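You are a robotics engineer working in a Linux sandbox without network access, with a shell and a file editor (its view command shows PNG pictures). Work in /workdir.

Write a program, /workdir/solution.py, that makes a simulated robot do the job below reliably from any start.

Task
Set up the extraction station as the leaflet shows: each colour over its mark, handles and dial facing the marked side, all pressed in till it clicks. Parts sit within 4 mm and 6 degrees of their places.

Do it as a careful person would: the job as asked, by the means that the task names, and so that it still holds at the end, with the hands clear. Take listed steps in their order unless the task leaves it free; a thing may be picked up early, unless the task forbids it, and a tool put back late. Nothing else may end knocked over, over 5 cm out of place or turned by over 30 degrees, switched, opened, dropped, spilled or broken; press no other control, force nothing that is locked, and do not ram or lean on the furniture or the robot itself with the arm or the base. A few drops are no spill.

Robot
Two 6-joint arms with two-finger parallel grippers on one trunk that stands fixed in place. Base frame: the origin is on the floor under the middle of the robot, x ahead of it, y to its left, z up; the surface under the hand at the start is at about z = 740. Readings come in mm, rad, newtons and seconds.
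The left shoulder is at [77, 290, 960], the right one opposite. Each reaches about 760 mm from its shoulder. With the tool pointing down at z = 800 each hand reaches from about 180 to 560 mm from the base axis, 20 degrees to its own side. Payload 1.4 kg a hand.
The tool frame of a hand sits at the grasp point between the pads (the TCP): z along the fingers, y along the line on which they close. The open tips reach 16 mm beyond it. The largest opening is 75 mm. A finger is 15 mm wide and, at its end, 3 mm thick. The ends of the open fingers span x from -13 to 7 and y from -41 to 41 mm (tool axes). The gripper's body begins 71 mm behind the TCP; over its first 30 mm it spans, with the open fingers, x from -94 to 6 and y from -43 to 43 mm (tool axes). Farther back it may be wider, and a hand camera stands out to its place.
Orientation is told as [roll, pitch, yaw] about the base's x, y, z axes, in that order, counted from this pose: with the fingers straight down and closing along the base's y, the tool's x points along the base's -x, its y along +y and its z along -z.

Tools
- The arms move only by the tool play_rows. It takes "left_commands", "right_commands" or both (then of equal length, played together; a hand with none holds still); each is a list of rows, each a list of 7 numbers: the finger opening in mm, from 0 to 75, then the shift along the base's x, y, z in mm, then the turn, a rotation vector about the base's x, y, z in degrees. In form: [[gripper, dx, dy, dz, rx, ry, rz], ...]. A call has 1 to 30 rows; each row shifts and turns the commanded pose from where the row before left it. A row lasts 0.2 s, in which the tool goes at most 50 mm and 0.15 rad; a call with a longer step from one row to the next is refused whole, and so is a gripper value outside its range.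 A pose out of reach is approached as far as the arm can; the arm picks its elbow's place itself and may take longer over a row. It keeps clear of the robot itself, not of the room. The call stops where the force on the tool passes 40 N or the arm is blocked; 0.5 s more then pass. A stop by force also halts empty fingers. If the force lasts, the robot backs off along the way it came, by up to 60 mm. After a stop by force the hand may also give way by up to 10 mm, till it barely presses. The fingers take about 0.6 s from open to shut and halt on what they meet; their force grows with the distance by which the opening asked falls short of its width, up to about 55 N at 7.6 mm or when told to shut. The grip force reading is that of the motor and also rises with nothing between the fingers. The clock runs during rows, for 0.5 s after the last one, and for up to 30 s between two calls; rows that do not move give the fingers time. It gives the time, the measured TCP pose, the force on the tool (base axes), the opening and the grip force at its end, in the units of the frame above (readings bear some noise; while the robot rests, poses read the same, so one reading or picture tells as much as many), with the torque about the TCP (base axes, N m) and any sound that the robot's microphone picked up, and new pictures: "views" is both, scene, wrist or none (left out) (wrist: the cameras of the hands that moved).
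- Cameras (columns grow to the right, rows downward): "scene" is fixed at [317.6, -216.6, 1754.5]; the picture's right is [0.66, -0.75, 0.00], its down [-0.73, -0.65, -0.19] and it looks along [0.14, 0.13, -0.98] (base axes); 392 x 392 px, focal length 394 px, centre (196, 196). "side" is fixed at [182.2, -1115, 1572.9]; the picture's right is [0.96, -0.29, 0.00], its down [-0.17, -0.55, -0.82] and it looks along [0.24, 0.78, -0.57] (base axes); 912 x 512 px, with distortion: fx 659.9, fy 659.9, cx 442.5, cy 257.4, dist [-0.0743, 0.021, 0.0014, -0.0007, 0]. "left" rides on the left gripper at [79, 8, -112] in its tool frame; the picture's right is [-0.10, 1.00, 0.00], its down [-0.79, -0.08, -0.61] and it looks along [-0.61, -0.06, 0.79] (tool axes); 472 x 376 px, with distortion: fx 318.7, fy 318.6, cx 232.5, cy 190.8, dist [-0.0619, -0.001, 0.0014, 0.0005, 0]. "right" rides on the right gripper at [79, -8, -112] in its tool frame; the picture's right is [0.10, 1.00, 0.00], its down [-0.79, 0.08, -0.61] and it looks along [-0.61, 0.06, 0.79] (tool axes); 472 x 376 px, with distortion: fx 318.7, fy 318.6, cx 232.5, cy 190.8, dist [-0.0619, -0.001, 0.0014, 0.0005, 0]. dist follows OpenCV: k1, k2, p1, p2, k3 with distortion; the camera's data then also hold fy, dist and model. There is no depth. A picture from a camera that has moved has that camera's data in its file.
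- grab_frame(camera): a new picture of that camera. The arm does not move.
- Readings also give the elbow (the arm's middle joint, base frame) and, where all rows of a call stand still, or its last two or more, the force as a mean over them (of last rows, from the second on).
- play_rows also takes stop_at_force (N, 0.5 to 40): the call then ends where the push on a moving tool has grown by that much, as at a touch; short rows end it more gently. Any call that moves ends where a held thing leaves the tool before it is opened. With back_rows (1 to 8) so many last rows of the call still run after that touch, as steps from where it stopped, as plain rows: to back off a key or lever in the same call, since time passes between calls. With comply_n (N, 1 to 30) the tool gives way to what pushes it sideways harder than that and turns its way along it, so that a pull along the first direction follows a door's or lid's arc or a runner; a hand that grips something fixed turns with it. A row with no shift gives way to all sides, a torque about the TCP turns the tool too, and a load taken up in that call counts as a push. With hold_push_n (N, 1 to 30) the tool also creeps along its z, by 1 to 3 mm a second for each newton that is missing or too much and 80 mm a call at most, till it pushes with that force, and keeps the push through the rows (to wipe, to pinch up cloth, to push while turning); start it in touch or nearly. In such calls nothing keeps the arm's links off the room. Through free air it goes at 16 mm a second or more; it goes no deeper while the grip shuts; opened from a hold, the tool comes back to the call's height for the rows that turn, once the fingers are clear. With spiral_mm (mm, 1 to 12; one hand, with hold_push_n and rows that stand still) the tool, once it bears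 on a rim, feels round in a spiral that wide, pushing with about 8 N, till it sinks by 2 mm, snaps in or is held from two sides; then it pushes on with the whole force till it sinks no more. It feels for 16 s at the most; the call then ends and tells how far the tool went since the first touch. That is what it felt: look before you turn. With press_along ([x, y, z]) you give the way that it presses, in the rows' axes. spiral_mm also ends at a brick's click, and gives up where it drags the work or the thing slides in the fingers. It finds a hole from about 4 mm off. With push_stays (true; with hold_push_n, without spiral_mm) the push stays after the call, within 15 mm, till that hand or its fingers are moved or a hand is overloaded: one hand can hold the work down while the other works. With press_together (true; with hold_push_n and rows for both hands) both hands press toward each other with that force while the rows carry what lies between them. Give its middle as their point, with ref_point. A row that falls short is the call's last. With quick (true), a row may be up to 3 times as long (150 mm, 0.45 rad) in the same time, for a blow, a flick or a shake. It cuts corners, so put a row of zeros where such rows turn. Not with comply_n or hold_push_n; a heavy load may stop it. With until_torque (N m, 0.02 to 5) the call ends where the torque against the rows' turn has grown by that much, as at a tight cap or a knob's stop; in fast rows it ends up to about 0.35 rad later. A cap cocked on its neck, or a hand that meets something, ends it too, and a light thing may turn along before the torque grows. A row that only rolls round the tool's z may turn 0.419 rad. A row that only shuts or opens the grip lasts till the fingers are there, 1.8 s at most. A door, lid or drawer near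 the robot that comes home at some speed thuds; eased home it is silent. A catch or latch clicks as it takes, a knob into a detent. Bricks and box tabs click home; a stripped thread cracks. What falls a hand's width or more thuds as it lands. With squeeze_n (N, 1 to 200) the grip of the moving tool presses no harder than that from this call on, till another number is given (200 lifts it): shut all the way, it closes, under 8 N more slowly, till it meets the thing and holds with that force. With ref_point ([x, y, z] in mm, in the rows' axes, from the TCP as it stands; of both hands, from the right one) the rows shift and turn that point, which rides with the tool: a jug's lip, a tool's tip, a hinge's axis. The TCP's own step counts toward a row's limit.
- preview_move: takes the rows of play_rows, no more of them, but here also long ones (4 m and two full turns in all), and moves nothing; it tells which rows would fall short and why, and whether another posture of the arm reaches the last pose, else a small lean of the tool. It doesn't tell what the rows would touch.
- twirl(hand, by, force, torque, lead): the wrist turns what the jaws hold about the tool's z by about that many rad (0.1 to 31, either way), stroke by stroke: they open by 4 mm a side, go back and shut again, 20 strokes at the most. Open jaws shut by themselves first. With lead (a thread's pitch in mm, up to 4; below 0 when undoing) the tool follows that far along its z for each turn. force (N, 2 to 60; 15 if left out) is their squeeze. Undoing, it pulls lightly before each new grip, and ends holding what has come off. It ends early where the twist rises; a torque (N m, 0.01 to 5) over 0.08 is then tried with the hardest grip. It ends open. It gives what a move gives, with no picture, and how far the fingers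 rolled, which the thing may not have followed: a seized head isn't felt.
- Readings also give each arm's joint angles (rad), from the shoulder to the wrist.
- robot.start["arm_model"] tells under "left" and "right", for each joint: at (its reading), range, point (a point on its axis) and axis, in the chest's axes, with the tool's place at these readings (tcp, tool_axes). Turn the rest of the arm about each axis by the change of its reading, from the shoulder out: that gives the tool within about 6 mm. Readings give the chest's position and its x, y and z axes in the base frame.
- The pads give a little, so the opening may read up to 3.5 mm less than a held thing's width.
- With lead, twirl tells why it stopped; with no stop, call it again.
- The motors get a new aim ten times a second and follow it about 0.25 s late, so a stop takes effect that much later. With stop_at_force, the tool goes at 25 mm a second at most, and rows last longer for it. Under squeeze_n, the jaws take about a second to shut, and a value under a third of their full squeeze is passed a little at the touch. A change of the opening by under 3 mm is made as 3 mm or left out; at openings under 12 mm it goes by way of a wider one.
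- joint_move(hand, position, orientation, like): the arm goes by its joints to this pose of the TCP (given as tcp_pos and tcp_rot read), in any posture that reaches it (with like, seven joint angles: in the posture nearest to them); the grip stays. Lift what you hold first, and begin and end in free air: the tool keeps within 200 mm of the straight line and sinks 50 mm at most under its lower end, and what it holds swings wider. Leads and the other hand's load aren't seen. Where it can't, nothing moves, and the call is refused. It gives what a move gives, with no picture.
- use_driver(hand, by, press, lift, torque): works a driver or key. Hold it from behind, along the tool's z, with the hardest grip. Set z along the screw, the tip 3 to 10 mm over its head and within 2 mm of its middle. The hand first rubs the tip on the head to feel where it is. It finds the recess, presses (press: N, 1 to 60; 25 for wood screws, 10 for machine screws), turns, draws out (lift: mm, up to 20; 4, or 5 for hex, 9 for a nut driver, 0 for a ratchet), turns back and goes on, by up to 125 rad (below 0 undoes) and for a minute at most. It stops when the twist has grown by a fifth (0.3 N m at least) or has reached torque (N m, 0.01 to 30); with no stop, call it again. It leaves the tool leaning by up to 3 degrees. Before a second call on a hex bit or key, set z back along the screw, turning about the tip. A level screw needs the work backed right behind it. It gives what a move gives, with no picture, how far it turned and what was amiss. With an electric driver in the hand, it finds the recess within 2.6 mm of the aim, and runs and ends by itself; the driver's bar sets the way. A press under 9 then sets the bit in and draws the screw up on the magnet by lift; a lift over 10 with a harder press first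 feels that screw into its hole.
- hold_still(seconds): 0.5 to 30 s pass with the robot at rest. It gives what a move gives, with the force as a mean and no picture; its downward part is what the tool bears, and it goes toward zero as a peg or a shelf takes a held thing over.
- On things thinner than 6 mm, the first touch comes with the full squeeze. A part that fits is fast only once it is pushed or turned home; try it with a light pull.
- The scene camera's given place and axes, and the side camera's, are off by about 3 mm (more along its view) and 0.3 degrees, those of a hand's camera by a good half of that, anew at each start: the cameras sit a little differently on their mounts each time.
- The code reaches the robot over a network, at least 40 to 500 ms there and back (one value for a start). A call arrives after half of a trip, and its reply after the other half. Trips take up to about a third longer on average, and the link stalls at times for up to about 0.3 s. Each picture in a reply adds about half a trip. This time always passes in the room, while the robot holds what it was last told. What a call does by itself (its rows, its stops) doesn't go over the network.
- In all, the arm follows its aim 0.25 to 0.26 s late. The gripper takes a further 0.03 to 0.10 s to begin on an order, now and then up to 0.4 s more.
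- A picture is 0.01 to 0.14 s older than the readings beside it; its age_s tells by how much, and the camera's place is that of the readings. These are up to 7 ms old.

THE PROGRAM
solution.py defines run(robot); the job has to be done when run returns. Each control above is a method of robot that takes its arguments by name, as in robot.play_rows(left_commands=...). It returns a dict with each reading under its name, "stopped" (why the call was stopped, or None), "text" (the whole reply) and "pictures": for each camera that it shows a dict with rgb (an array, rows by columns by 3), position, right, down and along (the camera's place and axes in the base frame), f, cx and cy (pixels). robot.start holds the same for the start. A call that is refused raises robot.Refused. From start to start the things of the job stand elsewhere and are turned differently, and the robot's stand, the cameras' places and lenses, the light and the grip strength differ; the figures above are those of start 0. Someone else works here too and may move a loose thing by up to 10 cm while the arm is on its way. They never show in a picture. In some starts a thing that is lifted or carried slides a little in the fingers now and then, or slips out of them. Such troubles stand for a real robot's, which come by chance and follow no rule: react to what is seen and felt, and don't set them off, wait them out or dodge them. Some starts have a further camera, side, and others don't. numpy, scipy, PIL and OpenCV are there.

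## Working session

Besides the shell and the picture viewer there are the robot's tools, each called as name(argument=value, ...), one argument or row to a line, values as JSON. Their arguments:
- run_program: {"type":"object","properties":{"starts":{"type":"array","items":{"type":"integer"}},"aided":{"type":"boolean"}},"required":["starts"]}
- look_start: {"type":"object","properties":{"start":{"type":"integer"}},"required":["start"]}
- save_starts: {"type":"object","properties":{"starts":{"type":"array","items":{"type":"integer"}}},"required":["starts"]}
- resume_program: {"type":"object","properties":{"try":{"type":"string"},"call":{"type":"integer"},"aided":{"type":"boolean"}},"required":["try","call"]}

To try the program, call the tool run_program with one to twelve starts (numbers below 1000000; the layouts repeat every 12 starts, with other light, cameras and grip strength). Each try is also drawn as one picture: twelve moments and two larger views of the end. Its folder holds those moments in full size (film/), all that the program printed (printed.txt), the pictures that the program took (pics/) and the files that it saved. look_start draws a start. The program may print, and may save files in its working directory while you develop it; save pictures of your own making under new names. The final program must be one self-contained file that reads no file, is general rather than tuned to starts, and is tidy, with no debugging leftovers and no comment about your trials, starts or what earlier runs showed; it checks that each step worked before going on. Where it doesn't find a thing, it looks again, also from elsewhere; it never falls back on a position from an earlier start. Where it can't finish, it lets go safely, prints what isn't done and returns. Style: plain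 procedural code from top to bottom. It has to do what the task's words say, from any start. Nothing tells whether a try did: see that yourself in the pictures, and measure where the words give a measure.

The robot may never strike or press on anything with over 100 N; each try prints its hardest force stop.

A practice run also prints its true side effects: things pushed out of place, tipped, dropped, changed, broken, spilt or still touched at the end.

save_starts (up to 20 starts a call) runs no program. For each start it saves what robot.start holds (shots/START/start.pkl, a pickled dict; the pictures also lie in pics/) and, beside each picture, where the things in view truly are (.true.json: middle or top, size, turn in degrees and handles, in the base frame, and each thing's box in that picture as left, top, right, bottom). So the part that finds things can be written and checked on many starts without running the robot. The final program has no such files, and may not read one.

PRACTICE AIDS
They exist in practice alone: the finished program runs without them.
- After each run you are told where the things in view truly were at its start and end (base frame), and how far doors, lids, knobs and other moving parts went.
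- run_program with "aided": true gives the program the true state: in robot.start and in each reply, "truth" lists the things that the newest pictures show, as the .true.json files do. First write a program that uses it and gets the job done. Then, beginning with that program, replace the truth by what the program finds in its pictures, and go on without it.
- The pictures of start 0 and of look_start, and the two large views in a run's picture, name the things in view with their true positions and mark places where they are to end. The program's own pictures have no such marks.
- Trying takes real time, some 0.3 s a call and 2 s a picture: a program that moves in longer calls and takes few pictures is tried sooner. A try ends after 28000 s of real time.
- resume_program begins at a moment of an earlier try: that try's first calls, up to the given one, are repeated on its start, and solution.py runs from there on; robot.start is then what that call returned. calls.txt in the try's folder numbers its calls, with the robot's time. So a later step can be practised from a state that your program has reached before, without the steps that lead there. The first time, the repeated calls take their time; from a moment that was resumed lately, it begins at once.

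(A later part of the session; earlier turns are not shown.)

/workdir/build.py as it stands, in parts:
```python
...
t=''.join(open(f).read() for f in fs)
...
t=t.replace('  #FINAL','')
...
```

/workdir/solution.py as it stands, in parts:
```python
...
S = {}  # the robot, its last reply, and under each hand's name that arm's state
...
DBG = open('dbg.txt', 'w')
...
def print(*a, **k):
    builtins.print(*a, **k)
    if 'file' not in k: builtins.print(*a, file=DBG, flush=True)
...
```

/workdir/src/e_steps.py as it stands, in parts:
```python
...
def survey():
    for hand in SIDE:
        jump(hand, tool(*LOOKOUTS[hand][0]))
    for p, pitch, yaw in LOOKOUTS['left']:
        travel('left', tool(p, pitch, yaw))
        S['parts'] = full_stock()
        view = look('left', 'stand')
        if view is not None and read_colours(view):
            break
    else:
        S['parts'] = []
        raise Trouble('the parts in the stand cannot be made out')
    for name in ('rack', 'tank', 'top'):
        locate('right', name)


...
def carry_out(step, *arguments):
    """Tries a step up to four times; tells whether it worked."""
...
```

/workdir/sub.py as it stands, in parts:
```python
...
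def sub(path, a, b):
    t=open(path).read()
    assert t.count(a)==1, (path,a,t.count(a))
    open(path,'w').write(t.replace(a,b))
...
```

run_program(
  starts=[9,21,33,8],
  aided=true,
)

```text
start 9: the program ran to its end; ended at 100 s after 58 calls; force stops 0; side effects: none; picture: runs/033_start9/film.png
truly, at the start (base frame, mm): vacuum tank middle [612.0, -122.0, 786.0], turned -124.0 degrees; collecting rack middle [432.0, -243.0, 780.0], turned -85.0 degrees; tank top middle [631.0, -380.0, 758.0], turned -102.0 degrees; red fraction tube middle [538.0, 98.0, 789.0], turned -84.0 degrees; yellow fraction tube middle [543.0, 54.0, 789.0], turned -84.0 degrees; blue fraction tube middle [534.0, 142.0, 789.0], turned -84.0 degrees; vacuum gauge middle [582.0, 103.0, 788.0], turned -84.0 degrees; red stopcock middle [451.0, 44.0, 775.0], turned -84.0 degrees; red sorbent cartridge middle [499.0, 50.0, 777.0], turned -84.0 degrees; yellow stopcock middle [442.0, 132.0, 775.0], turned -84.0 degrees; yellow sorbent cartridge middle [494.0, 93.0, 777.0], turned -84.0 degrees; blue stopcock middle [446.0, 88.0, 775.0], turned -84.0 degrees; blue sorbent cartridge middle [490.0, 137.0, 777.0], turned -84.0 degrees; knurled ring nut middle [490.0, 219.0, 765.0], turned -90.0 degrees; cartridge stand middle [516.0, 96.0, 753.0], turned -84.0 degrees; stator middle [480.0, 297.0, 751.0], turned -90.0 degrees
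truly, at the end (base frame, mm): vacuum tank middle [391.0, -96.0, 786.0], turned -153.0 degrees; collecting rack middle [432.0, -243.0, 780.0], turned -85.0 degrees; tank top middle [631.0, -380.0, 758.0], turned -102.0 degrees; red fraction tube middle [538.0, 98.0, 789.0], turned -84.0 degrees; yellow fraction tube middle [543.0, 54.0, 789.0], turned -84.0 degrees; blue fraction tube middle [534.0, 142.0, 789.0], turned -84.0 degrees; vacuum gauge middle [582.0, 103.0, 788.0], turned -84.0 degrees; red stopcock middle [451.0, 44.0, 775.0], turned -84.0 degrees; red sorbent cartridge middle [499.0, 50.0, 777.0], turned -84.0 degrees; yellow stopcock middle [442.0, 132.0, 775.0], turned -84.0 degrees; yellow sorbent cartridge middle [494.0, 93.0, 777.0], turned -84.0 degrees; blue stopcock middle [446.0, 88.0, 775.0], turned -84.0 degrees; blue sorbent cartridge middle [490.0, 137.0, 777.0], turned -84.0 degrees; knurled ring nut middle [490.0, 219.0, 765.0], turned -90.0 degrees; cartridge stand middle [516.0, 96.0, 753.0], turned -84.0 degrees; stator middle [480.0, 297.0, 751.0], turned -90.0 degrees
True

start 21: the program ran to its end; ended at 106 s after 58 calls; force stops 0; side effects: none; picture: runs/033_start21/film.png
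truly, at the start (base frame, mm): vacuum tank middle [612.0, -122.0, 786.0], turned -124.0 degrees; collecting rack middle [432.0, -243.0, 780.0], turned -85.0 degrees; tank top middle [631.0, -380.0, 758.0], turned -102.0 degrees; red fraction tube middle [538.0, 98.0, 789.0], turned -84.0 degrees; yellow fraction tube middle [543.0, 54.0, 789.0], turned -84.0 degrees; blue fraction tube middle [534.0, 142.0, 789.0], turned -84.0 degrees; vacuum gauge middle [582.0, 103.0, 788.0], turned -84.0 degrees; red stopcock middle [451.0, 44.0, 775.0], turned -84.0 degrees; red sorbent cartridge middle [499.0, 50.0, 777.0], turned -84.0 degrees; yellow stopcock middle [442.0, 132.0, 775.0], turned -84.0 degrees; yellow sorbent cartridge middle [494.0, 93.0, 777.0], turned -84.0 degrees; blue stopcock middle [446.0, 88.0, 775.0], turned -84.0 degrees; blue sorbent cartridge middle [490.0, 137.0, 777.0], turned -84.0 degrees; knurled ring nut middle [490.0, 219.0, 765.0], turned -90.0 degrees; cartridge stand middle [516.0, 96.0, 753.0], turned -84.0 degrees; stator middle [480.0, 297.0, 751.0], turned -90.0 degrees
truly, at the end (base frame, mm): vacuum tank middle [391.0, -96.0, 786.0], turned -154.0 degrees; collecting rack middle [432.0, -243.0, 780.0], turned -85.0 degrees; tank top middle [631.0, -380.0, 758.0], turned -102.0 degrees; red fraction tube middle [538.0, 98.0, 789.0], turned -84.0 degrees; yellow fraction tube middle [543.0, 54.0, 789.0], turned -84.0 degrees; blue fraction tube middle [534.0, 142.0, 789.0], turned -84.0 degrees; vacuum gauge middle [582.0, 103.0, 788.0], turned -84.0 degrees; red stopcock middle [451.0, 44.0, 775.0], turned -84.0 degrees; red sorbent cartridge middle [499.0, 50.0, 777.0], turned -84.0 degrees; yellow stopcock middle [442.0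, 132.0, 775.0], turned -84.0 degrees; yellow sorbent cartridge middle [494.0, 93.0, 777.0], turned -84.0 degrees; blue stopcock middle [446.0, 88.0, 775.0], turned -84.0 degrees; blue sorbent cartridge middle [490.0, 137.0, 777.0], turned -84.0 degrees; knurled ring nut middle [490.0, 219.0, 765.0], turned -90.0 degrees; cartridge stand middle [516.0, 96.0, 753.0], turned -84.0 degrees; stator middle [480.0, 297.0, 751.0], turned -90.0 degrees
True

start 33: the program ran to its end; ended at 107 s after 58 calls; force stops 0; side effects: none; picture: runs/033_start33/film.png
truly, at the start (base frame, mm): vacuum tank middle [612.0, -122.0, 786.0], turned -124.0 degrees; collecting rack middle [432.0, -243.0, 780.0], turned -85.0 degrees; tank top middle [631.0, -380.0, 758.0], turned -102.0 degrees; red fraction tube middle [538.0, 98.0, 789.0], turned -84.0 degrees; yellow fraction tube middle [543.0, 54.0, 789.0], turned -84.0 degrees; blue fraction tube middle [534.0, 142.0, 789.0], turned -84.0 degrees; vacuum gauge middle [582.0, 103.0, 788.0], turned -84.0 degrees; red stopcock middle [451.0, 44.0, 775.0], turned -84.0 degrees; red sorbent cartridge middle [499.0, 50.0, 777.0], turned -84.0 degrees; yellow stopcock middle [442.0, 132.0, 775.0], turned -84.0 degrees; yellow sorbent cartridge middle [494.0, 93.0, 777.0], turned -84.0 degrees; blue stopcock middle [446.0, 88.0, 775.0], turned -84.0 degrees; blue sorbent cartridge middle [490.0, 137.0, 777.0], turned -84.0 degrees; knurled ring nut middle [490.0, 219.0, 765.0], turned -90.0 degrees; cartridge stand middle [516.0, 96.0, 753.0], turned -84.0 degrees; stator middle [480.0, 297.0, 751.0], turned -90.0 degrees
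truly, at the end (base frame, mm): vacuum tank middle [392.0, -94.0, 786.0], turned -153.0 degrees; collecting rack middle [432.0, -243.0, 780.0], turned -85.0 degrees; tank top middle [631.0, -380.0, 758.0], turned -102.0 degrees; red fraction tube middle [538.0, 98.0, 789.0], turned -84.0 degrees; yellow fraction tube middle [543.0, 54.0, 789.0], turned -84.0 degrees; blue fraction tube middle [534.0, 142.0, 789.0], turned -84.0 degrees; vacuum gauge middle [582.0, 103.0, 788.0], turned -84.0 degrees; red stopcock middle [451.0, 44.0, 775.0], turned -84.0 degrees; red sorbent cartridge middle [499.0, 50.0, 777.0], turned -84.0 degrees; yellow stopcock middle [442.0, 132.0, 775.0], turned -84.0 degrees; yellow sorbent cartridge middle [494.0, 93.0, 777.0], turned -84.0 degrees; blue stopcock middle [446.0, 88.0, 775.0], turned -84.0 degrees; blue sorbent cartridge middle [490.0, 137.0, 777.0], turned -84.0 degrees; knurled ring nut middle [490.0, 219.0, 765.0], turned -90.0 degrees; cartridge stand middle [516.0, 96.0, 753.0], turned -84.0 degrees; stator middle [480.0, 297.0, 751.0], turned -90.0 degrees
True

start 8: the program ran to its end; ended at 105 s after 54 calls; force stops 0; side effects: none; picture: runs/033_start8/film.png
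truly, at the start (base frame, mm): vacuum tank middle [575.0, -135.0, 786.0], turned -66.0 degrees; collecting rack middle [429.0, -352.0, 780.0], turned -89.0 degrees; tank top middle [648.0, -390.0, 758.0], turned -78.0 degrees; red fraction tube middle [504.0, 84.0, 789.0], turned -104.0 degrees; yellow fraction tube middle [493.0, 42.0, 789.0], turned -104.0 degrees; blue fraction tube middle [515.0, 127.0, 789.0], turned -104.0 degrees; vacuum gauge middle [547.0, 73.0, 788.0], turned -104.0 degrees; red stopcock middle [404.0, 65.0, 775.0], turned -104.0 degrees; red sorbent cartridge middle [451.0, 53.0, 777.0], turned -104.0 degrees; yellow stopcock middle [426.0, 150.0, 775.0], turned -104.0 degrees; yellow sorbent cartridge middle [462.0, 95.0, 777.0], turned -104.0 degrees; blue stopcock middle [415.0, 107.0, 775.0], turned -104.0 degrees; blue sorbent cartridge middle [473.0, 138.0, 777.0], turned -104.0 degrees; stator middle [480.0, 297.0, 751.0], turned -90.0 degrees; cartridge stand middle [483.0, 90.0, 753.0], turned -104.0 degrees; stator ring middle [538.0, 635.0, 753.0], turned -90.0 degrees
truly, at the end (base frame, mm): vacuum tank middle [389.0, -100.0, 786.0], turned -158.0 degrees; collecting rack middle [429.0, -352.0, 780.0], turned -89.0 degrees; tank top middle [648.0, -390.0, 758.0], turned -78.0 degrees; red fraction tube middle [504.0, 84.0, 789.0], turned -104.0 degrees; yellow fraction tube middle [493.0, 42.0, 789.0], turned -104.0 degrees; blue fraction tube middle [515.0, 127.0, 789.0], turned -104.0 degrees; vacuum gauge middle [547.0, 73.0, 788.0], turned -104.0 degrees; red stopcock middle [404.0, 65.0, 775.0], turned -104.0 degrees; red sorbent cartridge middle [451.0, 53.0, 777.0], turned -104.0 degrees; yellow stopcock middle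 [426.0, 150.0, 775.0], turned -104.0 degrees; yellow sorbent cartridge middle [462.0, 95.0, 777.0], turned -104.0 degrees; blue stopcock middle [415.0, 107.0, 775.0], turned -104.0 degrees; blue sorbent cartridge middle [473.0, 138.0, 777.0], turned -104.0 degrees; cartridge stand middle [483.0, 90.0, 753.0], turned -104.0 degrees; knurled ring nut middle [490.0, 219.0, 765.0], turned -90.0 degrees; stator middle [480.0, 297.0, 751.0], turned -90.0 degrees
True
```

```bash
cd /workdir; for d in runs/033_*; do echo == $d; grep -E "approach|no tank|goal|set down|far|Trouble" $d/dbg.txt | head -20 | cut -c1-150; done; python3 build.py e_steps.py final; cat build.py; python3 -m pyflakes solution.py 2>&1 | head; grep -n "dbg\|truth\|DBG\|FINAL" solution.py; tail -30 solution.py
```

```text
== runs/033_start21
[7 17s]   no tank in #6
[8 22s] approach tank pitch 45.00 off [ 51.8 -36.3 -94.3 -17.1 -22.5  -0.1]
[9 24s] approach tank pitch 50.00 off [ 2.8  4.6 -3.1  1.6 -1.9  2.3]
[12 31s] tank goal [ 710.3 -147.8] -127.83 lift 25.00
[19 45s] set down tank [([700.0, -145.0, 786.0], -124.0, 0)]
[20 48s] ===== far [([700.0, -145.0, 786.0], -124.0, 0)]
[22 52s] approach tank pitch 45.00 off [-0.2  3.1  2.6  0.   0.6  0.5]
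[25 59s] tank goal [ 550. -120.] -85.00 lift 30.00
[32 74s] set down tank [([547.0, -131.0, 786.0], -83.0, 0)]
[34 77s] approach tank pitch 15.00 off [ 4.2  0.9 -4.9 -1.5  2.3 -2.2]
[37 84s] tank goal [405. -90.] -158.00 lift 105.00
[44 101s] set down tank [([391.0, -96.0, 786.0], -154.0, 0)]
== runs/033_start33
[7 18s]   no tank in #6
[8 22s] approach tank pitch 45.00 off [ 47.  -33.2 -96.9 -17.  -23.2  -0.8]
[9 25s] approach tank pitch 50.00 off [ 5.3  4.   1.9  1.8 -2.   2.5]
[12 31s] tank goal [ 715.9 -152.4] -127.02 lift 25.00
[19 45s] set down tank [([703.0, -145.0, 786.0], -123.0, 0)]
[20 48s] ===== far [([703.0, -145.0, 786.0], -123.0, 0)]
[22 53s] approach tank pitch 45.00 off [-0.1  0.6 -1.1 -0.4  0.2  1. ]
[25 60s] tank goal [ 550. -120.] -85.00 lift 30.00
[32 74s] set down tank [([542.0, -129.0, 786.0], -82.0, 0)]
[34 77s] approach tank pitch 15.00 off [-0.4  0.5 -5.7 -0.9  2.4 -1.7]
[37 85s] tank goal [405. -90.] -158.00 lift 105.00
[44 101s] set down tank [([392.0, -94.0, 786.0], -153.0, 0)]
== runs/033_start8
[7 20s] approach tank pitch 45.00 off [ 0.3  2.   3.6  1.1 -0.1 -0.4]
[10 26s] tank goal [ 662.1 -136.8] -65.69 lift 25.00
[17 40s] set down tank [([664.0, -150.0, 786.0], -67.0, 0)]
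[18 44s] ===== far [([664.0, -150.0, 786.0], -67.0, 0)]
[20 48s] approach tank pitch 45.00 off [ 3.8  3.  -4.4  0.2  0.3  0.4]
[23 57s] tank goal [ 450. -120.] -135.00 lift 30.00
[30 73s] set down tank [([441.0, -131.0, 786.0], -134.0, 0)]
[32 77s] approach tank pitch 10.00 off [ 4.1  2.  -4.9  0.6  1.1  0.3]
[35 86s] tank goal [405. -90.] -158.00 lift 30.00
[42 99s] set down tank [([389.0, -100.0, 786.0], -158.0, 0)]
== runs/033_start9
[7 16s]   no tank in #6
[8 20s] approach tank pitch 45.00 off [ 49.3 -37.3 -93.6 -17.4 -22.4   0.2]
[9 22s] approach tank pitch 45.00 off [ 2.6  4.2 -4.1  1.4 -1.1  2.1]
[12 28s] tank goal [ 708.6 -147.7] -127.75 lift 25.00
[19 42s] set down tank [([695.0, -146.0, 786.0], -123.0, 0)]
[20 44s] ===== far [([695.0, -146.0, 786.0], -123.0, 0)]
[22 49s] approach tank pitch 45.00 off [-2.1  2.7  1.8 -0.6 -0.3  1.1]
[25 56s] tank goal [ 550. -120.] -85.00 lift 30.00
[32 69s] set down tank [([549.0, -131.0, 786.0], -82.0, 0)]
[34 72s] approach tank pitch 15.00 off [ 3.2  1.3 -4.1 -1.1  2.4 -2.3]
[37 79s] tank goal [405. -90.] -158.00 lift 105.00
[44 95s] set down tank [([391.0, -96.0, 786.0], -153.0, 0)]
1379 lines
import sys,re
# build.py main_file [final]
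final=len(sys.argv)>2 and sys.argv[2]=='final'
fs=['src/a_vision.py','src/b_models.py','src/c_arm.py']+([] if final else ['src/d_debug.py'])+['src/'+f for f in sys.argv[1].split(',')]
t=''.join(open(f).read() for f in fs)
if not final: t=''.join(l for l in t.splitlines(True) if not l.rstrip().endswith('#FINAL'))
t=t.replace('  #FINAL','')
if final: t=''.join(l for l in t.splitlines(True) if not l.rstrip().endswith('#DBG'))
else: t+='''

_run = run
def run(robot):
    try: _run(robot)
    finally: dbg_save()
'''
if len(sys.argv)>2 and not final:
    import base64
    t=t.replace('STATE = None','STATE = %r'%base64.b64encode(open(sys.argv[2],'rb').read()))
open('solution.py','w').write(t);compile(t,'solution.py','exec');print(len(t.splitlines()),'lines')
python3.13: No module named pyflakes
666:    """T stands upright in truth, so its lean as seen from H is the hand's: takes it out of both."""
    return False


def withdraw():
    """Lets go of what the left hand may still hold, low over a clear place, and parks both hands."""
    if S['right']['load']:
        put_down()
    part = S['left']['load']
    if part:
        places = [flat((x, y, BENCH + 4), -110) for x in range(360, 580, 30) for y in range(-60, 160, 30)]
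        place = max(places, key=lambda T: (solve('left', T @ inv(part['held']))[2], room('rack', T)))
        travel('left', place @ inv(part['held']), CRUISE, 20)
        let_go('left', 60, 90)
    for hand in SIDE:
        travel(hand, PARKED[hand], 960 if hand == 'left' else 900)


def run(robot):
    wake(robot)
    S.update(map={}, parts=[], done=[])
    if not S['parts'] and not carry_out(survey):
        print('Not done: nothing is set up.')
        return
    steps = []
    for kind in ('rack', 'tube', 'top', 'stopcock', 'cartridge', 'gauge'):
        steps += [kind] if kind in BODIES else sorted((p for p in S['parts'] if p['kind'] == kind), key=lambda p: -p['colour'])
    while steps and carry_out(fit_body if isinstance(steps[0], str) else fit_part, steps[0]):
        steps.pop(0)
    carry_out(withdraw)
    print('Not done: %s.' % ', '.join(map(label, steps)) if steps else 'The station is set up.')
```

```bash
cd /workdir; python3 - <<'EOF'
exec(open('/workdir/sub.py').read())
sub(E,'''    if not S['parts'] and not carry_out(survey):
''','''    if not S['parts'] and not carry_out(survey):  #DBG
    if not carry_out(survey):  #FINAL
''')
sub(E,'''        S['parts'] = []
        raise''','''        S['parts'] = []  #DBG
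        raise''')
sub(C,'T stands upright in truth, so its lean','T really stands upright, so its lean')
EOF
python3 build.py e_steps.py final; python3 - <<'EOF'
import ast,re
src=open('/workdir/solution.py').read();t=ast.parse(src)
names=[n.name for n in t.body if isinstance(n,(ast.FunctionDef,ast.ClassDef))]
for n in t.body:
    if isinstance(n,ast.Assign):
        names+=[x.id for tg in n.targets for x in ast.walk(tg) if isinstance(x,ast.Name)]
for n in names:
    if len(re.findall(r'\b%s\b'%n,src))<2: print('unused global',n)
for f in ast.walk(t):
    if isinstance(f,ast.FunctionDef):
        st={x.id for x in ast.walk(f) if isinstance(x,ast.Name) and isinstance(x.ctx,ast.Store)}|{a.arg for a in f.args.args}
        ld={x.id for x in ast.walk(f) if isinstance(x,ast.Name) and isinstance(x.ctx,ast.Load)}
        u=st-ld-{'_'}
        if u: print(f.name,u)
print(max(map(len,src.splitlines())), sum(len(l)>130 for l in src.splitlines()))
EOF
cat lib.py | head -5; grep -n "#" solution.py | cut -c1-170
```

```text
1378 lines
unused global run
unused global RED
unused global BLUE
gauge_model {'colour'}
look {'met'}
lower_body {'met'}
misfit {'met'}
136 5
import sys,time,json,pickle,glob
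dbg_resume=lambda r:False
dbg_try=dbg=dbg_fit=lambda *a:None
for _f in ['a_vision','b_models','c_arm','e_steps']: exec(compile(open(f'/workdir/src/{_f}.py').read(),_f,'exec'))
from PIL import Image
22:# ---------------------------------------------------------------- geometry
63:# ---------------------------------------------------------------- pictures
114:# ---------------------------------------------------------------- contours
115:# A contour point is a row: place (3), tangent (3), the way to the side on which its channel
116:# reads higher (3), channel, shown. A model gives, for an eye in its frame, such rows and the
117:# solids that may hide them: boxes (low, high) and upright cylinders (x, y, radius, z0, z1).
203:# ---------------------------------------------------------------- fitting
317:# ---------------------------------------------------------------- the things
414:# For each kind of part: its model, radius and length; over its foot, the height of its colour and of
415:# the grip; in the stand, its row, its foot's height and its hole's radius; at the station, what takes
416:# it, its foot's height there, how deep it goes in, how far it may stand proud before it is pressed, and
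417:# the opening with which the fingers leave it.
471:# ---------------------------------------------------------------- the arms
472:# The joints are springs with friction: each trails its aim by LAG, on the side it came from.
473:# Every path is therefore aimed that much ahead, and a push is made by aiming past the stop.
476:LAG = np.array([6, 13, 12, 9, 7, 10]) * 1e-3  # rad
477:STIFFNESS = np.array([80, 80, 80, 10, 10, 10]) * 1e3  # N mm per rad
480:SCALE = np.array([1, 1, 1, 70, 70, 70])  # weighs a turn against a shift
481:S = {}  # the robot, its last reply, and under each hand's name that arm's state
681:# ---------------------------------------------------------------- finding things
683:# For the rack and the top: the height at which it sits in the tank and how deep it goes in, where
684:# and from where it is gripped, its width there, its weight, and the room that the fingers take up.
852:# ---------------------------------------------------------------- taking hold and letting go
933:# ---------------------------------------------------------------- tank, rack and top
1143:# ---------------------------------------------------------------- tubes, stopcocks, cartridges and gauge
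1145:PUSHES = (5, 10, 13, 16, 19, 22)  # N
1249:    S['left']['side'] = -1 if host == 'tank' else 1  # keeps the fingers off the top's edge
1321:# ---------------------------------------------------------------- the job
```

```bash
cd /workdir; cp -r src src_v9; cp solution.py final_v9.py
```

```text
(no output)
```

run_program(
  starts=[70,71,72,73,74,75,76,77,78,79,80,81],
)

```text
start 70: the program ran to its end; ended at 555 s after 296 calls; force stops 0; side effects: none; picture: runs/034_start70/film.png
truly, at the start (base frame, mm): vacuum tank middle [548.0, -126.0, 786.0], turned -75.0 degrees; collecting rack middle [417.0, -358.0, 780.0], turned -57.0 degrees; tank top middle [612.0, -374.0, 758.0], turned -91.0 degrees; red fraction tube middle [541.0, 93.0, 789.0], turned -87.0 degrees; yellow fraction tube middle [543.0, 49.0, 789.0], turned -87.0 degrees; blue fraction tube middle [539.0, 136.0, 789.0], turned -87.0 degrees; vacuum gauge middle [585.0, 94.0, 788.0], turned -87.0 degrees; red stopcock middle [451.0, 45.0, 775.0], turned -87.0 degrees; red sorbent cartridge middle [499.0, 47.0, 777.0], turned -87.0 degrees; yellow stopcock middle [447.0, 132.0, 775.0], turned -87.0 degrees; yellow sorbent cartridge middle [497.0, 91.0, 777.0], turned -87.0 degrees; blue stopcock middle [449.0, 88.0, 775.0], turned -87.0 degrees; blue sorbent cartridge middle [495.0, 135.0, 777.0], turned -87.0 degrees; knurled ring nut middle [490.0, 219.0, 765.0], turned -90.0 degrees; stator middle [480.0, 297.0, 751.0], turned -90.0 degrees; cartridge stand middle [519.0, 92.0, 753.0], turned -87.0 degrees
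truly, at the end (base frame, mm): vacuum tank middle [384.0, -83.0, 786.0], turned -161.0 degrees; collecting rack middle [391.0, -80.0, 786.0], turned -161.0 degrees; tank top middle [393.0, -81.0, 838.0], turned -161.0 degrees; red fraction tube middle [436.0, -65.0, 787.0], turned -164.0 degrees; yellow fraction tube middle [391.0, -80.0, 787.0], turned -162.0 degrees; blue fraction tube middle [345.0, -96.0, 787.0], turned -162.0 degrees; vacuum gauge middle [285.0, -116.0, 814.0], turned -162.0 degrees; red stopcock middle [437.0, -61.0, 867.0], turned -162.0 degrees; red sorbent cartridge middle [439.0, -66.0, 909.0], turned -160.0 degrees; yellow stopcock middle [392.0, -77.0, 867.0], turned -161.0 degrees; yellow sorbent cartridge middle [393.0, -81.0, 909.0], turned -164.0 degrees; blue stopcock middle [346.0, -92.0, 867.0], turned -161.0 degrees; blue sorbent cartridge middle [348.0, -96.0, 909.0], turned -162.0 degrees; knurled ring nut middle [490.0, 219.0, 765.0], turned -90.0 degrees; stator middle [480.0, 297.0, 751.0], turned -90.0 degrees; cartridge stand middle [519.0, 96.0, 753.0], turned -87.0 degrees
The station is set up.

start 71: the program ran to its end; ended at 597 s after 321 calls; force stops 0; side effects: none; picture: runs/034_start71/film.png
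truly, at the start (base frame, mm): vacuum tank middle [532.0, -132.0, 786.0], turned -71.0 degrees; collecting rack middle [364.0, -269.0, 780.0], turned -106.0 degrees; tank top middle [572.0, -376.0, 758.0], turned -91.0 degrees; red fraction tube middle [532.0, 96.0, 789.0], turned -89.0 degrees; yellow fraction tube middle [533.0, 52.0, 789.0], turned -89.0 degrees; blue fraction tube middle [531.0, 140.0, 789.0], turned -89.0 degrees; vacuum gauge middle [576.0, 97.0, 788.0], turned -89.0 degrees; red stopcock middle [440.0, 50.0, 775.0], turned -89.0 degrees; red sorbent cartridge middle [489.0, 51.0, 777.0], turned -89.0 degrees; yellow stopcock middle [438.0, 138.0, 775.0], turned -89.0 degrees; yellow sorbent cartridge middle [488.0, 95.0, 777.0], turned -89.0 degrees; blue stopcock middle [439.0, 94.0, 775.0], turned -89.0 degrees; blue sorbent cartridge middle [487.0, 139.0, 777.0], turned -89.0 degrees; knurled ring nut middle [440.0, 219.0, 765.0], turned -90.0 degrees; stator middle [430.0, 297.0, 751.0], turned -90.0 degrees; cartridge stand middle [510.0, 95.0, 753.0], turned -89.0 degrees
truly, at the end (base frame, mm): vacuum tank middle [390.0, -90.0, 786.0], turned -159.0 degrees; collecting rack middle [398.0, -86.0, 786.0], turned -159.0 degrees; tank top middle [399.0, -87.0, 838.0], turned -159.0 degrees; red fraction tube middle [443.0, -69.0, 787.0], turned -158.0 degrees; yellow fraction tube middle [398.0, -86.0, 787.0], turned -161.0 degrees; blue fraction tube middle [353.0, -103.0, 787.0], turned -159.0 degrees; vacuum gauge middle [292.0, -128.0, 814.0], turned -160.0 degrees; red stopcock middle [442.0, -66.0, 867.0], turned -158.0 degrees; red sorbent cartridge middle [444.0, -70.0, 909.0], turned -158.0 degrees; yellow stopcock middle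 [398.0, -83.0, 867.0], turned -159.0 degrees; yellow sorbent cartridge middle [399.0, -88.0, 909.0], turned -158.0 degrees; blue stopcock middle [353.0, -101.0, 867.0], turned -158.0 degrees; blue sorbent cartridge middle [354.0, -105.0, 909.0], turned -161.0 degrees; knurled ring nut middle [440.0, 219.0, 765.0], turned -90.0 degrees; cartridge stand middle [509.0, 97.0, 753.0], turned -89.0 degrees; trap column middle [508.0, 270.0, 747.0], turned -90.0 degrees
The station is set up.

start 72: the program ran to its end; ended at 581 s after 318 calls; force stops 0; side effects: none; picture: runs/034_start72/film.png
truly, at the start (base frame, mm): vacuum tank middle [514.0, -146.0, 786.0], turned -114.0 degrees; collecting rack middle [426.0, -401.0, 780.0], turned -84.0 degrees; tank top middle [576.0, -376.0, 758.0], turned -93.0 degrees; red fraction tube middle [546.0, 90.0, 789.0], turned -96.0 degrees; yellow fraction tube middle [541.0, 46.0, 789.0], turned -96.0 degrees; blue fraction tube middle [551.0, 133.0, 789.0], turned -96.0 degrees; vacuum gauge middle [589.0, 85.0, 788.0], turned -96.0 degrees; red stopcock middle [449.0, 56.0, 775.0], turned -96.0 degrees; red sorbent cartridge middle [497.0, 51.0, 777.0], turned -96.0 degrees; yellow stopcock middle [459.0, 144.0, 775.0], turned -96.0 degrees; yellow sorbent cartridge middle [502.0, 95.0, 777.0], turned -96.0 degrees; blue stopcock middle [454.0, 100.0, 775.0], turned -96.0 degrees; blue sorbent cartridge middle [507.0, 138.0, 777.0], turned -96.0 degrees; knurled ring nut middle [440.0, 219.0, 765.0], turned -90.0 degrees; stator middle [430.0, 297.0, 751.0], turned -90.0 degrees; cartridge stand middle [524.0, 92.0, 753.0], turned -96.0 degrees
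truly, at the end (base frame, mm): vacuum tank middle [388.0, -96.0, 786.0], turned -155.0 degrees; collecting rack middle [394.0, -93.0, 786.0], turned -155.0 degrees; tank top middle [397.0, -93.0, 838.0], turned -155.0 degrees; red fraction tube middle [437.0, -72.0, 787.0], turned -164.0 degrees; yellow fraction tube middle [395.0, -93.0, 787.0], turned -154.0 degrees; blue fraction tube middle [351.0, -113.0, 787.0], turned -154.0 degrees; vacuum gauge middle [293.0, -140.0, 814.0], turned -156.0 degrees; red stopcock middle [439.0, -68.0, 867.0], turned -157.0 degrees; red sorbent cartridge middle [441.0, -73.0, 909.0], turned -156.0 degrees; yellow stopcock middle [395.0, -89.0, 867.0], turned -156.0 degrees; yellow sorbent cartridge middle [397.0, -93.0, 909.0], turned -154.0 degrees; blue stopcock middle [352.0, -109.0, 867.0], turned -155.0 degrees; blue sorbent cartridge middle [354.0, -114.0, 909.0], turned -154.0 degrees; knurled ring nut middle [440.0, 219.0, 765.0], turned -90.0 degrees; stator middle [430.0, 297.0, 751.0], turned -90.0 degrees; trap column middle [508.0, 270.0, 747.0], turned -90.0 degrees
The station is set up.

start 73: the program ran to its end; ended at 604 s after 339 calls; force stops 0; side effects: none; picture: runs/034_start73/film.png
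truly, at the start (base frame, mm): vacuum tank middle [544.0, -114.0, 786.0], turned -80.0 degrees; collecting rack middle [384.0, -359.0, 780.0], turned -78.0 degrees; tank top middle [678.0, -353.0, 758.0], turned -80.0 degrees; red fraction tube middle [486.0, 99.0, 789.0], turned -92.0 degrees; yellow fraction tube middle [484.0, 55.0, 789.0], turned -92.0 degrees; blue fraction tube middle [487.0, 143.0, 789.0], turned -92.0 degrees; vacuum gauge middle [529.0, 97.0, 788.0], turned -92.0 degrees; red stopcock middle [391.0, 58.0, 775.0], turned -92.0 degrees; red sorbent cartridge middle [440.0, 56.0, 777.0], turned -92.0 degrees; yellow stopcock middle [395.0, 146.0, 775.0], turned -92.0 degrees; yellow sorbent cartridge middle [442.0, 100.0, 777.0], turned -92.0 degrees; blue stopcock middle [393.0, 102.0, 775.0], turned -92.0 degrees; blue sorbent cartridge middle [443.0, 144.0, 777.0], turned -92.0 degrees; knurled ring nut middle [440.0, 219.0, 765.0], turned -90.0 degrees; cartridge stand middle [464.0, 99.0, 753.0], turned -92.0 degrees; stator middle [430.0, 297.0, 751.0], turned -90.0 degrees
truly, at the end (base frame, mm): vacuum tank middle [392.0, -108.0, 786.0], turned -160.0 degrees; collecting rack middle [399.0, -107.0, 786.0], turned -160.0 degrees; tank top middle [401.0, -105.0, 838.0], turned -160.0 degrees; red fraction tube middle [444.0, -90.0, 787.0], turned -160.0 degrees; yellow fraction tube middle [399.0, -107.0, 787.0], turned -160.0 degrees; blue fraction tube middle [354.0, -123.0, 787.0], turned -159.0 degrees; vacuum gauge middle [294.0, -143.0, 814.0], turned -161.0 degrees; red stopcock middle [445.0, -85.0, 867.0], turned -159.0 degrees; red sorbent cartridge middle [447.0, -89.0, 909.0], turned -160.0 degrees; yellow stopcock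 middle [400.0, -101.0, 867.0], turned -159.0 degrees; yellow sorbent cartridge middle [401.0, -105.0, 909.0], turned -161.0 degrees; blue stopcock middle [355.0, -117.0, 867.0], turned -160.0 degrees; blue sorbent cartridge middle [356.0, -122.0, 909.0], turned -159.0 degrees; knurled ring nut middle [440.0, 219.0, 765.0], turned -90.0 degrees; stator middle [430.0, 297.0, 751.0], turned -90.0 degrees; cartridge stand middle [464.0, 104.0, 753.0], turned -93.0 degrees
The station is set up.

start 74: the program ran to its end; ended at 560 s after 326 calls; force stops 0; side effects: none; picture: runs/034_start74/film.png
truly, at the start (base frame, mm): vacuum tank middle [593.0, -121.0, 786.0], turned -111.0 degrees; collecting rack middle [462.0, -369.0, 780.0], turned -65.0 degrees; tank top middle [674.0, -367.0, 758.0], turned -90.0 degrees; red fraction tube middle [495.0, 103.0, 789.0], turned -84.0 degrees; yellow fraction tube middle [500.0, 59.0, 789.0], turned -84.0 degrees; blue fraction tube middle [491.0, 147.0, 789.0], turned -84.0 degrees; vacuum gauge middle [539.0, 107.0, 788.0], turned -84.0 degrees; red stopcock middle [408.0, 50.0, 775.0], turned -84.0 degrees; red sorbent cartridge middle [456.0, 55.0, 777.0], turned -84.0 degrees; yellow stopcock middle [399.0, 137.0, 775.0], turned -84.0 degrees; yellow sorbent cartridge middle [451.0, 98.0, 777.0], turned -84.0 degrees; blue stopcock middle [403.0, 93.0, 775.0], turned -84.0 degrees; blue sorbent cartridge middle [447.0, 142.0, 777.0], turned -84.0 degrees; cartridge stand middle [473.0, 101.0, 753.0], turned -84.0 degrees; knurled ring nut middle [490.0, 219.0, 765.0], turned -90.0 degrees; stator middle [480.0, 297.0, 751.0], turned -90.0 degrees
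truly, at the end (base frame, mm): vacuum tank middle [388.0, -99.0, 786.0], turned -159.0 degrees; collecting rack middle [395.0, -96.0, 786.0], turned -159.0 degrees; tank top middle [397.0, -97.0, 838.0], turned -159.0 degrees; red fraction tube middle [440.0, -79.0, 787.0], turned -160.0 degrees; yellow fraction tube middle [396.0, -96.0, 787.0], turned -159.0 degrees; blue fraction tube middle [350.0, -112.0, 787.0], turned -159.0 degrees; vacuum gauge middle [291.0, -136.0, 814.0], turned -160.0 degrees; red stopcock middle [441.0, -75.0, 867.0], turned -159.0 degrees; red sorbent cartridge middle [442.0, -80.0, 909.0], turned -158.0 degrees; yellow stopcock middle [396.0, -92.0, 867.0], turned -158.0 degrees; yellow sorbent cartridge middle [397.0, -97.0, 909.0], turned -159.0 degrees; blue stopcock middle [351.0, -109.0, 867.0], turned -158.0 degrees; blue sorbent cartridge middle [353.0, -114.0, 909.0], turned -161.0 degrees; knurled ring nut middle [490.0, 219.0, 765.0], turned -90.0 degrees; cartridge stand middle [473.0, 101.0, 753.0], turned -84.0 degrees; trap column middle [558.0, 270.0, 747.0], turned -90.0 degrees
The station is set up.

start 75: the program ran to its end; ended at 524 s after 298 calls; force stops 0; side effects: none; picture: runs/034_start75/film.png
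truly, at the start (base frame, mm): vacuum tank middle [528.0, -139.0, 786.0], turned -70.0 degrees; collecting rack middle [438.0, -379.0, 780.0], turned -95.0 degrees; tank top middle [628.0, -372.0, 758.0], turned -76.0 degrees; red fraction tube middle [515.0, 99.0, 789.0], turned -85.0 degrees; yellow fraction tube middle [519.0, 55.0, 789.0], turned -85.0 degrees; blue fraction tube middle [511.0, 143.0, 789.0], turned -85.0 degrees; vacuum gauge middle [559.0, 103.0, 788.0], turned -85.0 degrees; red stopcock middle [427.0, 47.0, 775.0], turned -85.0 degrees; red sorbent cartridge middle [475.0, 51.0, 777.0], turned -85.0 degrees; yellow stopcock middle [419.0, 135.0, 775.0], turned -85.0 degrees; yellow sorbent cartridge middle [471.0, 95.0, 777.0], turned -85.0 degrees; blue stopcock middle [423.0, 91.0, 775.0], turned -85.0 degrees; blue sorbent cartridge middle [467.0, 139.0, 777.0], turned -85.0 degrees; knurled ring nut middle [440.0, 219.0, 765.0], turned -90.0 degrees; cartridge stand middle [493.0, 97.0, 753.0], turned -85.0 degrees; stator middle [430.0, 297.0, 751.0], turned -90.0 degrees
truly, at the end (base frame, mm): vacuum tank middle [385.0, -90.0, 786.0], turned -158.0 degrees; collecting rack middle [392.0, -87.0, 786.0], turned -158.0 degrees; tank top middle [394.0, -87.0, 838.0], turned -158.0 degrees; red fraction tube middle [436.0, -70.0, 787.0], turned -159.0 degrees; yellow fraction tube middle [392.0, -87.0, 787.0], turned -157.0 degrees; blue fraction tube middle [348.0, -105.0, 787.0], turned -159.0 degrees; vacuum gauge middle [288.0, -129.0, 814.0], turned -158.0 degrees; red stopcock middle [437.0, -65.0, 867.0], turned -158.0 degrees; red sorbent cartridge middle [439.0, -69.0, 909.0], turned -159.0 degrees; yellow stopcock middle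 [393.0, -83.0, 867.0], turned -158.0 degrees; yellow sorbent cartridge middle [394.0, -87.0, 909.0], turned -158.0 degrees; blue stopcock middle [348.0, -101.0, 867.0], turned -157.0 degrees; blue sorbent cartridge middle [350.0, -106.0, 909.0], turned -158.0 degrees; knurled ring nut middle [440.0, 219.0, 765.0], turned -90.0 degrees; stator middle [430.0, 297.0, 751.0], turned -90.0 degrees; cartridge stand middle [492.0, 102.0, 753.0], turned -87.0 degrees
The station is set up.

start 76: the program ran to its end; ended at 883 s after 512 calls; force stops 0; side effects: none; picture: runs/034_start76/film.png
truly, at the start (base frame, mm): vacuum tank middle [538.0, -139.0, 786.0], turned -92.0 degrees; collecting rack middle [374.0, -381.0, 780.0], turned -122.0 degrees; tank top middle [583.0, -374.0, 758.0], turned -78.0 degrees; red fraction tube middle [560.0, 89.0, 789.0], turned -82.0 degrees; yellow fraction tube middle [566.0, 45.0, 789.0], turned -82.0 degrees; blue fraction tube middle [554.0, 132.0, 789.0], turned -82.0 degrees; vacuum gauge middle [603.0, 95.0, 788.0], turned -82.0 degrees; red stopcock middle [474.0, 33.0, 775.0], turned -82.0 degrees; red sorbent cartridge middle [522.0, 39.0, 777.0], turned -82.0 degrees; yellow stopcock middle [462.0, 120.0, 775.0], turned -82.0 degrees; yellow sorbent cartridge middle [516.0, 83.0, 777.0], turned -82.0 degrees; blue stopcock middle [468.0, 77.0, 775.0], turned -82.0 degrees; blue sorbent cartridge middle [510.0, 127.0, 777.0], turned -82.0 degrees; knurled ring nut middle [440.0, 219.0, 765.0], turned -90.0 degrees; stator middle [430.0, 297.0, 751.0], turned -90.0 degrees; cartridge stand middle [538.0, 86.0, 753.0], turned -82.0 degrees
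truly, at the end (base frame, mm): vacuum tank middle [390.0, -121.0, 786.0], turned -161.0 degrees; collecting rack middle [397.0, -119.0, 786.0], turned -161.0 degrees; tank top middle [400.0, -119.0, 838.0], turned -161.0 degrees; red fraction tube middle [443.0, -103.0, 787.0], turned -162.0 degrees; yellow fraction tube middle [398.0, -119.0, 787.0], turned -161.0 degrees; blue fraction tube middle [351.0, -135.0, 787.0], turned -161.0 degrees; vacuum gauge middle [292.0, -155.0, 814.0], turned -161.0 degrees; red stopcock middle [444.0, -99.0, 867.0], turned -162.0 degrees; red sorbent cartridge middle [445.0, -103.0, 909.0], turned -159.0 degrees; yellow stopcock middle [398.0, -114.0, 867.0], turned -161.0 degrees; yellow sorbent cartridge middle [400.0, -119.0, 909.0], turned -161.0 degrees; blue stopcock middle [353.0, -130.0, 867.0], turned -160.0 degrees; blue sorbent cartridge middle [354.0, -134.0, 909.0], turned -163.0 degrees; knurled ring nut middle [440.0, 219.0, 765.0], turned -90.0 degrees; stator middle [430.0, 297.0, 751.0], turned -90.0 degrees; trap column middle [508.0, 270.0, 747.0], turned -90.0 degrees
Trouble with the gauge: it does not go home.
The station is set up.

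start 77: the program ran to its end; ended at 643 s after 318 calls; force stops 0; side effects: none; picture: runs/034_start77/film.png
truly, at the start (base frame, mm): vacuum tank middle [571.0, -95.0, 786.0], turned -110.0 degrees; collecting rack middle [385.0, -264.0, 780.0], turned -64.0 degrees; tank top middle [606.0, -342.0, 758.0], turned -86.0 degrees; red fraction tube middle [478.0, 137.0, 789.0], turned -88.0 degrees; yellow fraction tube middle [480.0, 93.0, 789.0], turned -88.0 degrees; blue fraction tube middle [477.0, 181.0, 789.0], turned -88.0 degrees; vacuum gauge middle [522.0, 138.0, 788.0], turned -88.0 degrees; red stopcock middle [387.0, 91.0, 775.0], turned -88.0 degrees; red sorbent cartridge middle [436.0, 92.0, 777.0], turned -88.0 degrees; yellow stopcock middle [385.0, 179.0, 775.0], turned -88.0 degrees; yellow sorbent cartridge middle [434.0, 136.0, 777.0], turned -88.0 degrees; blue stopcock middle [386.0, 135.0, 775.0], turned -88.0 degrees; blue sorbent cartridge middle [433.0, 180.0, 777.0], turned -88.0 degrees; knurled ring nut middle [440.0, 269.0, 765.0], turned -90.0 degrees; cartridge stand middle [456.0, 137.0, 753.0], turned -88.0 degrees; stator middle [430.0, 347.0, 751.0], turned -90.0 degrees
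truly, at the end (base frame, mm): vacuum tank middle [391.0, -81.0, 786.0], turned -160.0 degrees; collecting rack middle [398.0, -80.0, 786.0], turned -160.0 degrees; tank top middle [401.0, -79.0, 838.0], turned -160.0 degrees; red fraction tube middle [443.0, -63.0, 787.0], turned -160.0 degrees; yellow fraction tube middle [398.0, -80.0, 787.0], turned -160.0 degrees; blue fraction tube middle [353.0, -97.0, 787.0], turned -159.0 degrees; vacuum gauge middle [293.0, -118.0, 814.0], turned -160.0 degrees; red stopcock middle [444.0, -58.0, 867.0], turned -161.0 degrees; red sorbent cartridge middle [446.0, -62.0, 909.0], turned -160.0 degrees; yellow stopcock middle [399.0, -75.0, 867.0], turned -159.0 degrees; yellow sorbent cartridge middle [401.0, -79.0, 909.0], turned -160.0 degrees; blue stopcock middle [354.0, -92.0, 867.0], turned -159.0 degrees; blue sorbent cartridge middle [356.0, -96.0, 909.0], turned -160.0 degrees; knurled ring nut middle [440.0, 269.0, 765.0], turned -90.0 degrees; cartridge stand middle [456.0, 140.0, 753.0], turned -90.0 degrees; stator middle [430.0, 347.0, 751.0], turned -90.0 degrees
The station is set up.

start 78: the program ran to its end; ended at 567 s after 352 calls; force stops 0; side effects: none; picture: runs/034_start78/film.png
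truly, at the start (base frame, mm): vacuum tank middle [583.0, -127.0, 786.0], turned -89.0 degrees; collecting rack middle [456.0, -295.0, 780.0], turned -112.0 degrees; tank top middle [715.0, -328.0, 758.0], turned -100.0 degrees; red fraction tube middle [521.0, 85.0, 789.0], turned -98.0 degrees; yellow fraction tube middle [515.0, 41.0, 789.0], turned -98.0 degrees; blue fraction tube middle [527.0, 128.0, 789.0], turned -98.0 degrees; vacuum gauge middle [564.0, 79.0, 788.0], turned -98.0 degrees; red stopcock middle [423.0, 54.0, 775.0], turned -98.0 degrees; red sorbent cartridge middle [471.0, 47.0, 777.0], turned -98.0 degrees; yellow stopcock middle [435.0, 141.0, 775.0], turned -98.0 degrees; yellow sorbent cartridge middle [477.0, 91.0, 777.0], turned -98.0 degrees; blue stopcock middle [429.0, 97.0, 775.0], turned -98.0 degrees; blue sorbent cartridge middle [483.0, 134.0, 777.0], turned -98.0 degrees; cartridge stand middle [499.0, 88.0, 753.0], turned -98.0 degrees; knurled ring nut middle [540.0, 219.0, 765.0], turned -90.0 degrees; stator middle [530.0, 297.0, 751.0], turned -90.0 degrees
truly, at the end (base frame, mm): vacuum tank middle [395.0, -112.0, 786.0], turned -158.0 degrees; collecting rack middle [402.0, -111.0, 786.0], turned -158.0 degrees; tank top middle [404.0, -109.0, 838.0], turned -158.0 degrees; red fraction tube middle [446.0, -93.0, 787.0], turned -157.0 degrees; yellow fraction tube middle [402.0, -111.0, 787.0], turned -159.0 degrees; blue fraction tube middle [357.0, -130.0, 787.0], turned -158.0 degrees; vacuum gauge middle [298.0, -152.0, 814.0], turned -159.0 degrees; red stopcock middle [447.0, -87.0, 867.0], turned -157.0 degrees; red sorbent cartridge middle [449.0, -91.0, 909.0], turned -155.0 degrees; yellow stopcock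 middle [402.0, -105.0, 867.0], turned -157.0 degrees; yellow sorbent cartridge middle [404.0, -109.0, 909.0], turned -157.0 degrees; blue stopcock middle [358.0, -124.0, 867.0], turned -158.0 degrees; blue sorbent cartridge middle [360.0, -128.0, 909.0], turned -157.0 degrees; cartridge stand middle [499.0, 89.0, 753.0], turned -98.0 degrees; knurled ring nut middle [540.0, 219.0, 765.0], turned -90.0 degrees; stator middle [530.0, 297.0, 751.0], turned -90.0 degrees
The station is set up.

start 79: the program ran to its end; ended at 574 s after 325 calls; force stops 0; side effects: none; picture: runs/034_start79/film.png
truly, at the start (base frame, mm): vacuum tank middle [509.0, -116.0, 786.0], turned -91.0 degrees; collecting rack middle [410.0, -381.0, 780.0], turned -79.0 degrees; tank top middle [568.0, -390.0, 758.0], turned -91.0 degrees; red fraction tube middle [563.0, 100.0, 789.0], turned -92.0 degrees; yellow fraction tube middle [561.0, 56.0, 789.0], turned -92.0 degrees; blue fraction tube middle [564.0, 144.0, 789.0], turned -92.0 degrees; vacuum gauge middle [607.0, 98.0, 788.0], turned -92.0 degrees; red stopcock middle [469.0, 59.0, 775.0], turned -92.0 degrees; red sorbent cartridge middle [517.0, 57.0, 777.0], turned -92.0 degrees; yellow stopcock middle [472.0, 147.0, 775.0], turned -92.0 degrees; yellow sorbent cartridge middle [519.0, 101.0, 777.0], turned -92.0 degrees; blue stopcock middle [470.0, 103.0, 775.0], turned -92.0 degrees; blue sorbent cartridge middle [521.0, 145.0, 777.0], turned -92.0 degrees; knurled ring nut middle [440.0, 219.0, 765.0], turned -90.0 degrees; stator middle [430.0, 297.0, 751.0], turned -90.0 degrees; trap column middle [508.0, 270.0, 747.0], turned -90.0 degrees
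truly, at the end (base frame, mm): vacuum tank middle [395.0, -108.0, 786.0], turned -158.0 degrees; collecting rack middle [403.0, -104.0, 786.0], turned -157.0 degrees; tank top middle [404.0, -105.0, 838.0], turned -158.0 degrees; red fraction tube middle [447.0, -86.0, 787.0], turned -156.0 degrees; yellow fraction tube middle [404.0, -105.0, 787.0], turned -156.0 degrees; blue fraction tube middle [359.0, -124.0, 787.0], turned -157.0 degrees; vacuum gauge middle [298.0, -147.0, 814.0], turned -158.0 degrees; red stopcock middle [447.0, -82.0, 867.0], turned -158.0 degrees; red sorbent cartridge middle [448.0, -87.0, 909.0], turned -157.0 degrees; yellow stopcock middle [402.0, -101.0, 867.0], turned -158.0 degrees; yellow sorbent cartridge middle [404.0, -105.0, 909.0], turned -156.0 degrees; blue stopcock middle [358.0, -119.0, 867.0], turned -157.0 degrees; blue sorbent cartridge middle [360.0, -123.0, 909.0], turned -158.0 degrees; knurled ring nut middle [440.0, 219.0, 765.0], turned -90.0 degrees; trap column middle [508.0, 270.0, 747.0], turned -90.0 degrees; cartridge stand middle [541.0, 103.0, 753.0], turned -93.0 degrees
The station is set up.

start 80: the program ran to its end; ended at 540 s after 335 calls; force stops 0; side effects: none; picture: runs/034_start80/film.png
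truly, at the start (base frame, mm): vacuum tank middle [575.0, -135.0, 786.0], turned -66.0 degrees; collecting rack middle [429.0, -352.0, 780.0], turned -89.0 degrees; tank top middle [648.0, -390.0, 758.0], turned -78.0 degrees; red fraction tube middle [504.0, 84.0, 789.0], turned -104.0 degrees; yellow fraction tube middle [493.0, 42.0, 789.0], turned -104.0 degrees; blue fraction tube middle [515.0, 127.0, 789.0], turned -104.0 degrees; vacuum gauge middle [547.0, 73.0, 788.0], turned -104.0 degrees; red stopcock middle [404.0, 65.0, 775.0], turned -104.0 degrees; red sorbent cartridge middle [451.0, 53.0, 777.0], turned -104.0 degrees; yellow stopcock middle [426.0, 150.0, 775.0], turned -104.0 degrees; yellow sorbent cartridge middle [462.0, 95.0, 777.0], turned -104.0 degrees; blue stopcock middle [415.0, 107.0, 775.0], turned -104.0 degrees; blue sorbent cartridge middle [473.0, 138.0, 777.0], turned -104.0 degrees; knurled ring nut middle [490.0, 219.0, 765.0], turned -90.0 degrees; cartridge stand middle [483.0, 90.0, 753.0], turned -104.0 degrees; stator middle [480.0, 297.0, 751.0], turned -90.0 degrees
truly, at the end (base frame, mm): vacuum tank middle [391.0, -100.0, 786.0], turned -158.0 degrees; collecting rack middle [398.0, -99.0, 786.0], turned -158.0 degrees; tank top middle [400.0, -98.0, 838.0], turned -158.0 degrees; red fraction tube middle [442.0, -81.0, 787.0], turned -157.0 degrees; yellow fraction tube middle [398.0, -99.0, 787.0], turned -157.0 degrees; blue fraction tube middle [354.0, -118.0, 787.0], turned -158.0 degrees; vacuum gauge middle [294.0, -140.0, 814.0], turned -158.0 degrees; red stopcock middle [443.0, -76.0, 867.0], turned -158.0 degrees; red sorbent cartridge middle [445.0, -80.0, 909.0], turned -157.0 degrees; yellow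 stopcock middle [398.0, -94.0, 867.0], turned -158.0 degrees; yellow sorbent cartridge middle [400.0, -98.0, 909.0], turned -157.0 degrees; blue stopcock middle [354.0, -112.0, 867.0], turned -157.0 degrees; blue sorbent cartridge middle [356.0, -116.0, 909.0], turned -158.0 degrees; knurled ring nut middle [490.0, 219.0, 765.0], turned -90.0 degrees; cartridge stand middle [484.0, 93.0, 753.0], turned -106.0 degrees; stator middle [480.0, 297.0, 751.0], turned -90.0 degrees
The station is set up.

start 81: the program ran to its end; ended at 560 s after 320 calls; force stops 0; side effects: none; picture: runs/034_start81/film.png
truly, at the start (base frame, mm): vacuum tank middle [612.0, -122.0, 786.0], turned -124.0 degrees; collecting rack middle [432.0, -243.0, 780.0], turned -85.0 degrees; tank top middle [631.0, -380.0, 758.0], turned -102.0 degrees; red fraction tube middle [538.0, 98.0, 789.0], turned -84.0 degrees; yellow fraction tube middle [543.0, 54.0, 789.0], turned -84.0 degrees; blue fraction tube middle [534.0, 142.0, 789.0], turned -84.0 degrees; vacuum gauge middle [582.0, 103.0, 788.0], turned -84.0 degrees; red stopcock middle [451.0, 44.0, 775.0], turned -84.0 degrees; red sorbent cartridge middle [499.0, 50.0, 777.0], turned -84.0 degrees; yellow stopcock middle [442.0, 132.0, 775.0], turned -84.0 degrees; yellow sorbent cartridge middle [494.0, 93.0, 777.0], turned -84.0 degrees; blue stopcock middle [446.0, 88.0, 775.0], turned -84.0 degrees; blue sorbent cartridge middle [490.0, 137.0, 777.0], turned -84.0 degrees; knurled ring nut middle [490.0, 219.0, 765.0], turned -90.0 degrees; stator middle [480.0, 297.0, 751.0], turned -90.0 degrees; cartridge stand middle [516.0, 96.0, 753.0], turned -84.0 degrees
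truly, at the end (base frame, mm): vacuum tank middle [391.0, -100.0, 786.0], turned -153.0 degrees; collecting rack middle [398.0, -98.0, 786.0], turned -153.0 degrees; tank top middle [400.0, -97.0, 838.0], turned -153.0 degrees; red fraction tube middle [441.0, -76.0, 787.0], turned -153.0 degrees; yellow fraction tube middle [398.0, -98.0, 787.0], turned -153.0 degrees; blue fraction tube middle [355.0, -120.0, 787.0], turned -153.0 degrees; vacuum gauge middle [298.0, -147.0, 814.0], turned -154.0 degrees; red stopcock middle [441.0, -71.0, 867.0], turned -153.0 degrees; red sorbent cartridge middle [443.0, -75.0, 909.0], turned -154.0 degrees; yellow stopcock middle [398.0, -93.0, 867.0], turned -152.0 degrees; yellow sorbent cartridge middle [400.0, -97.0, 909.0], turned -150.0 degrees; blue stopcock middle [355.0, -114.0, 867.0], turned -153.0 degrees; blue sorbent cartridge middle [357.0, -118.0, 909.0], turned -152.0 degrees; knurled ring nut middle [490.0, 219.0, 765.0], turned -90.0 degrees; stator middle [480.0, 297.0, 751.0], turned -90.0 degrees; cartridge stand middle [516.0, 102.0, 753.0], turned -86.0 degrees
The station is set up.
```

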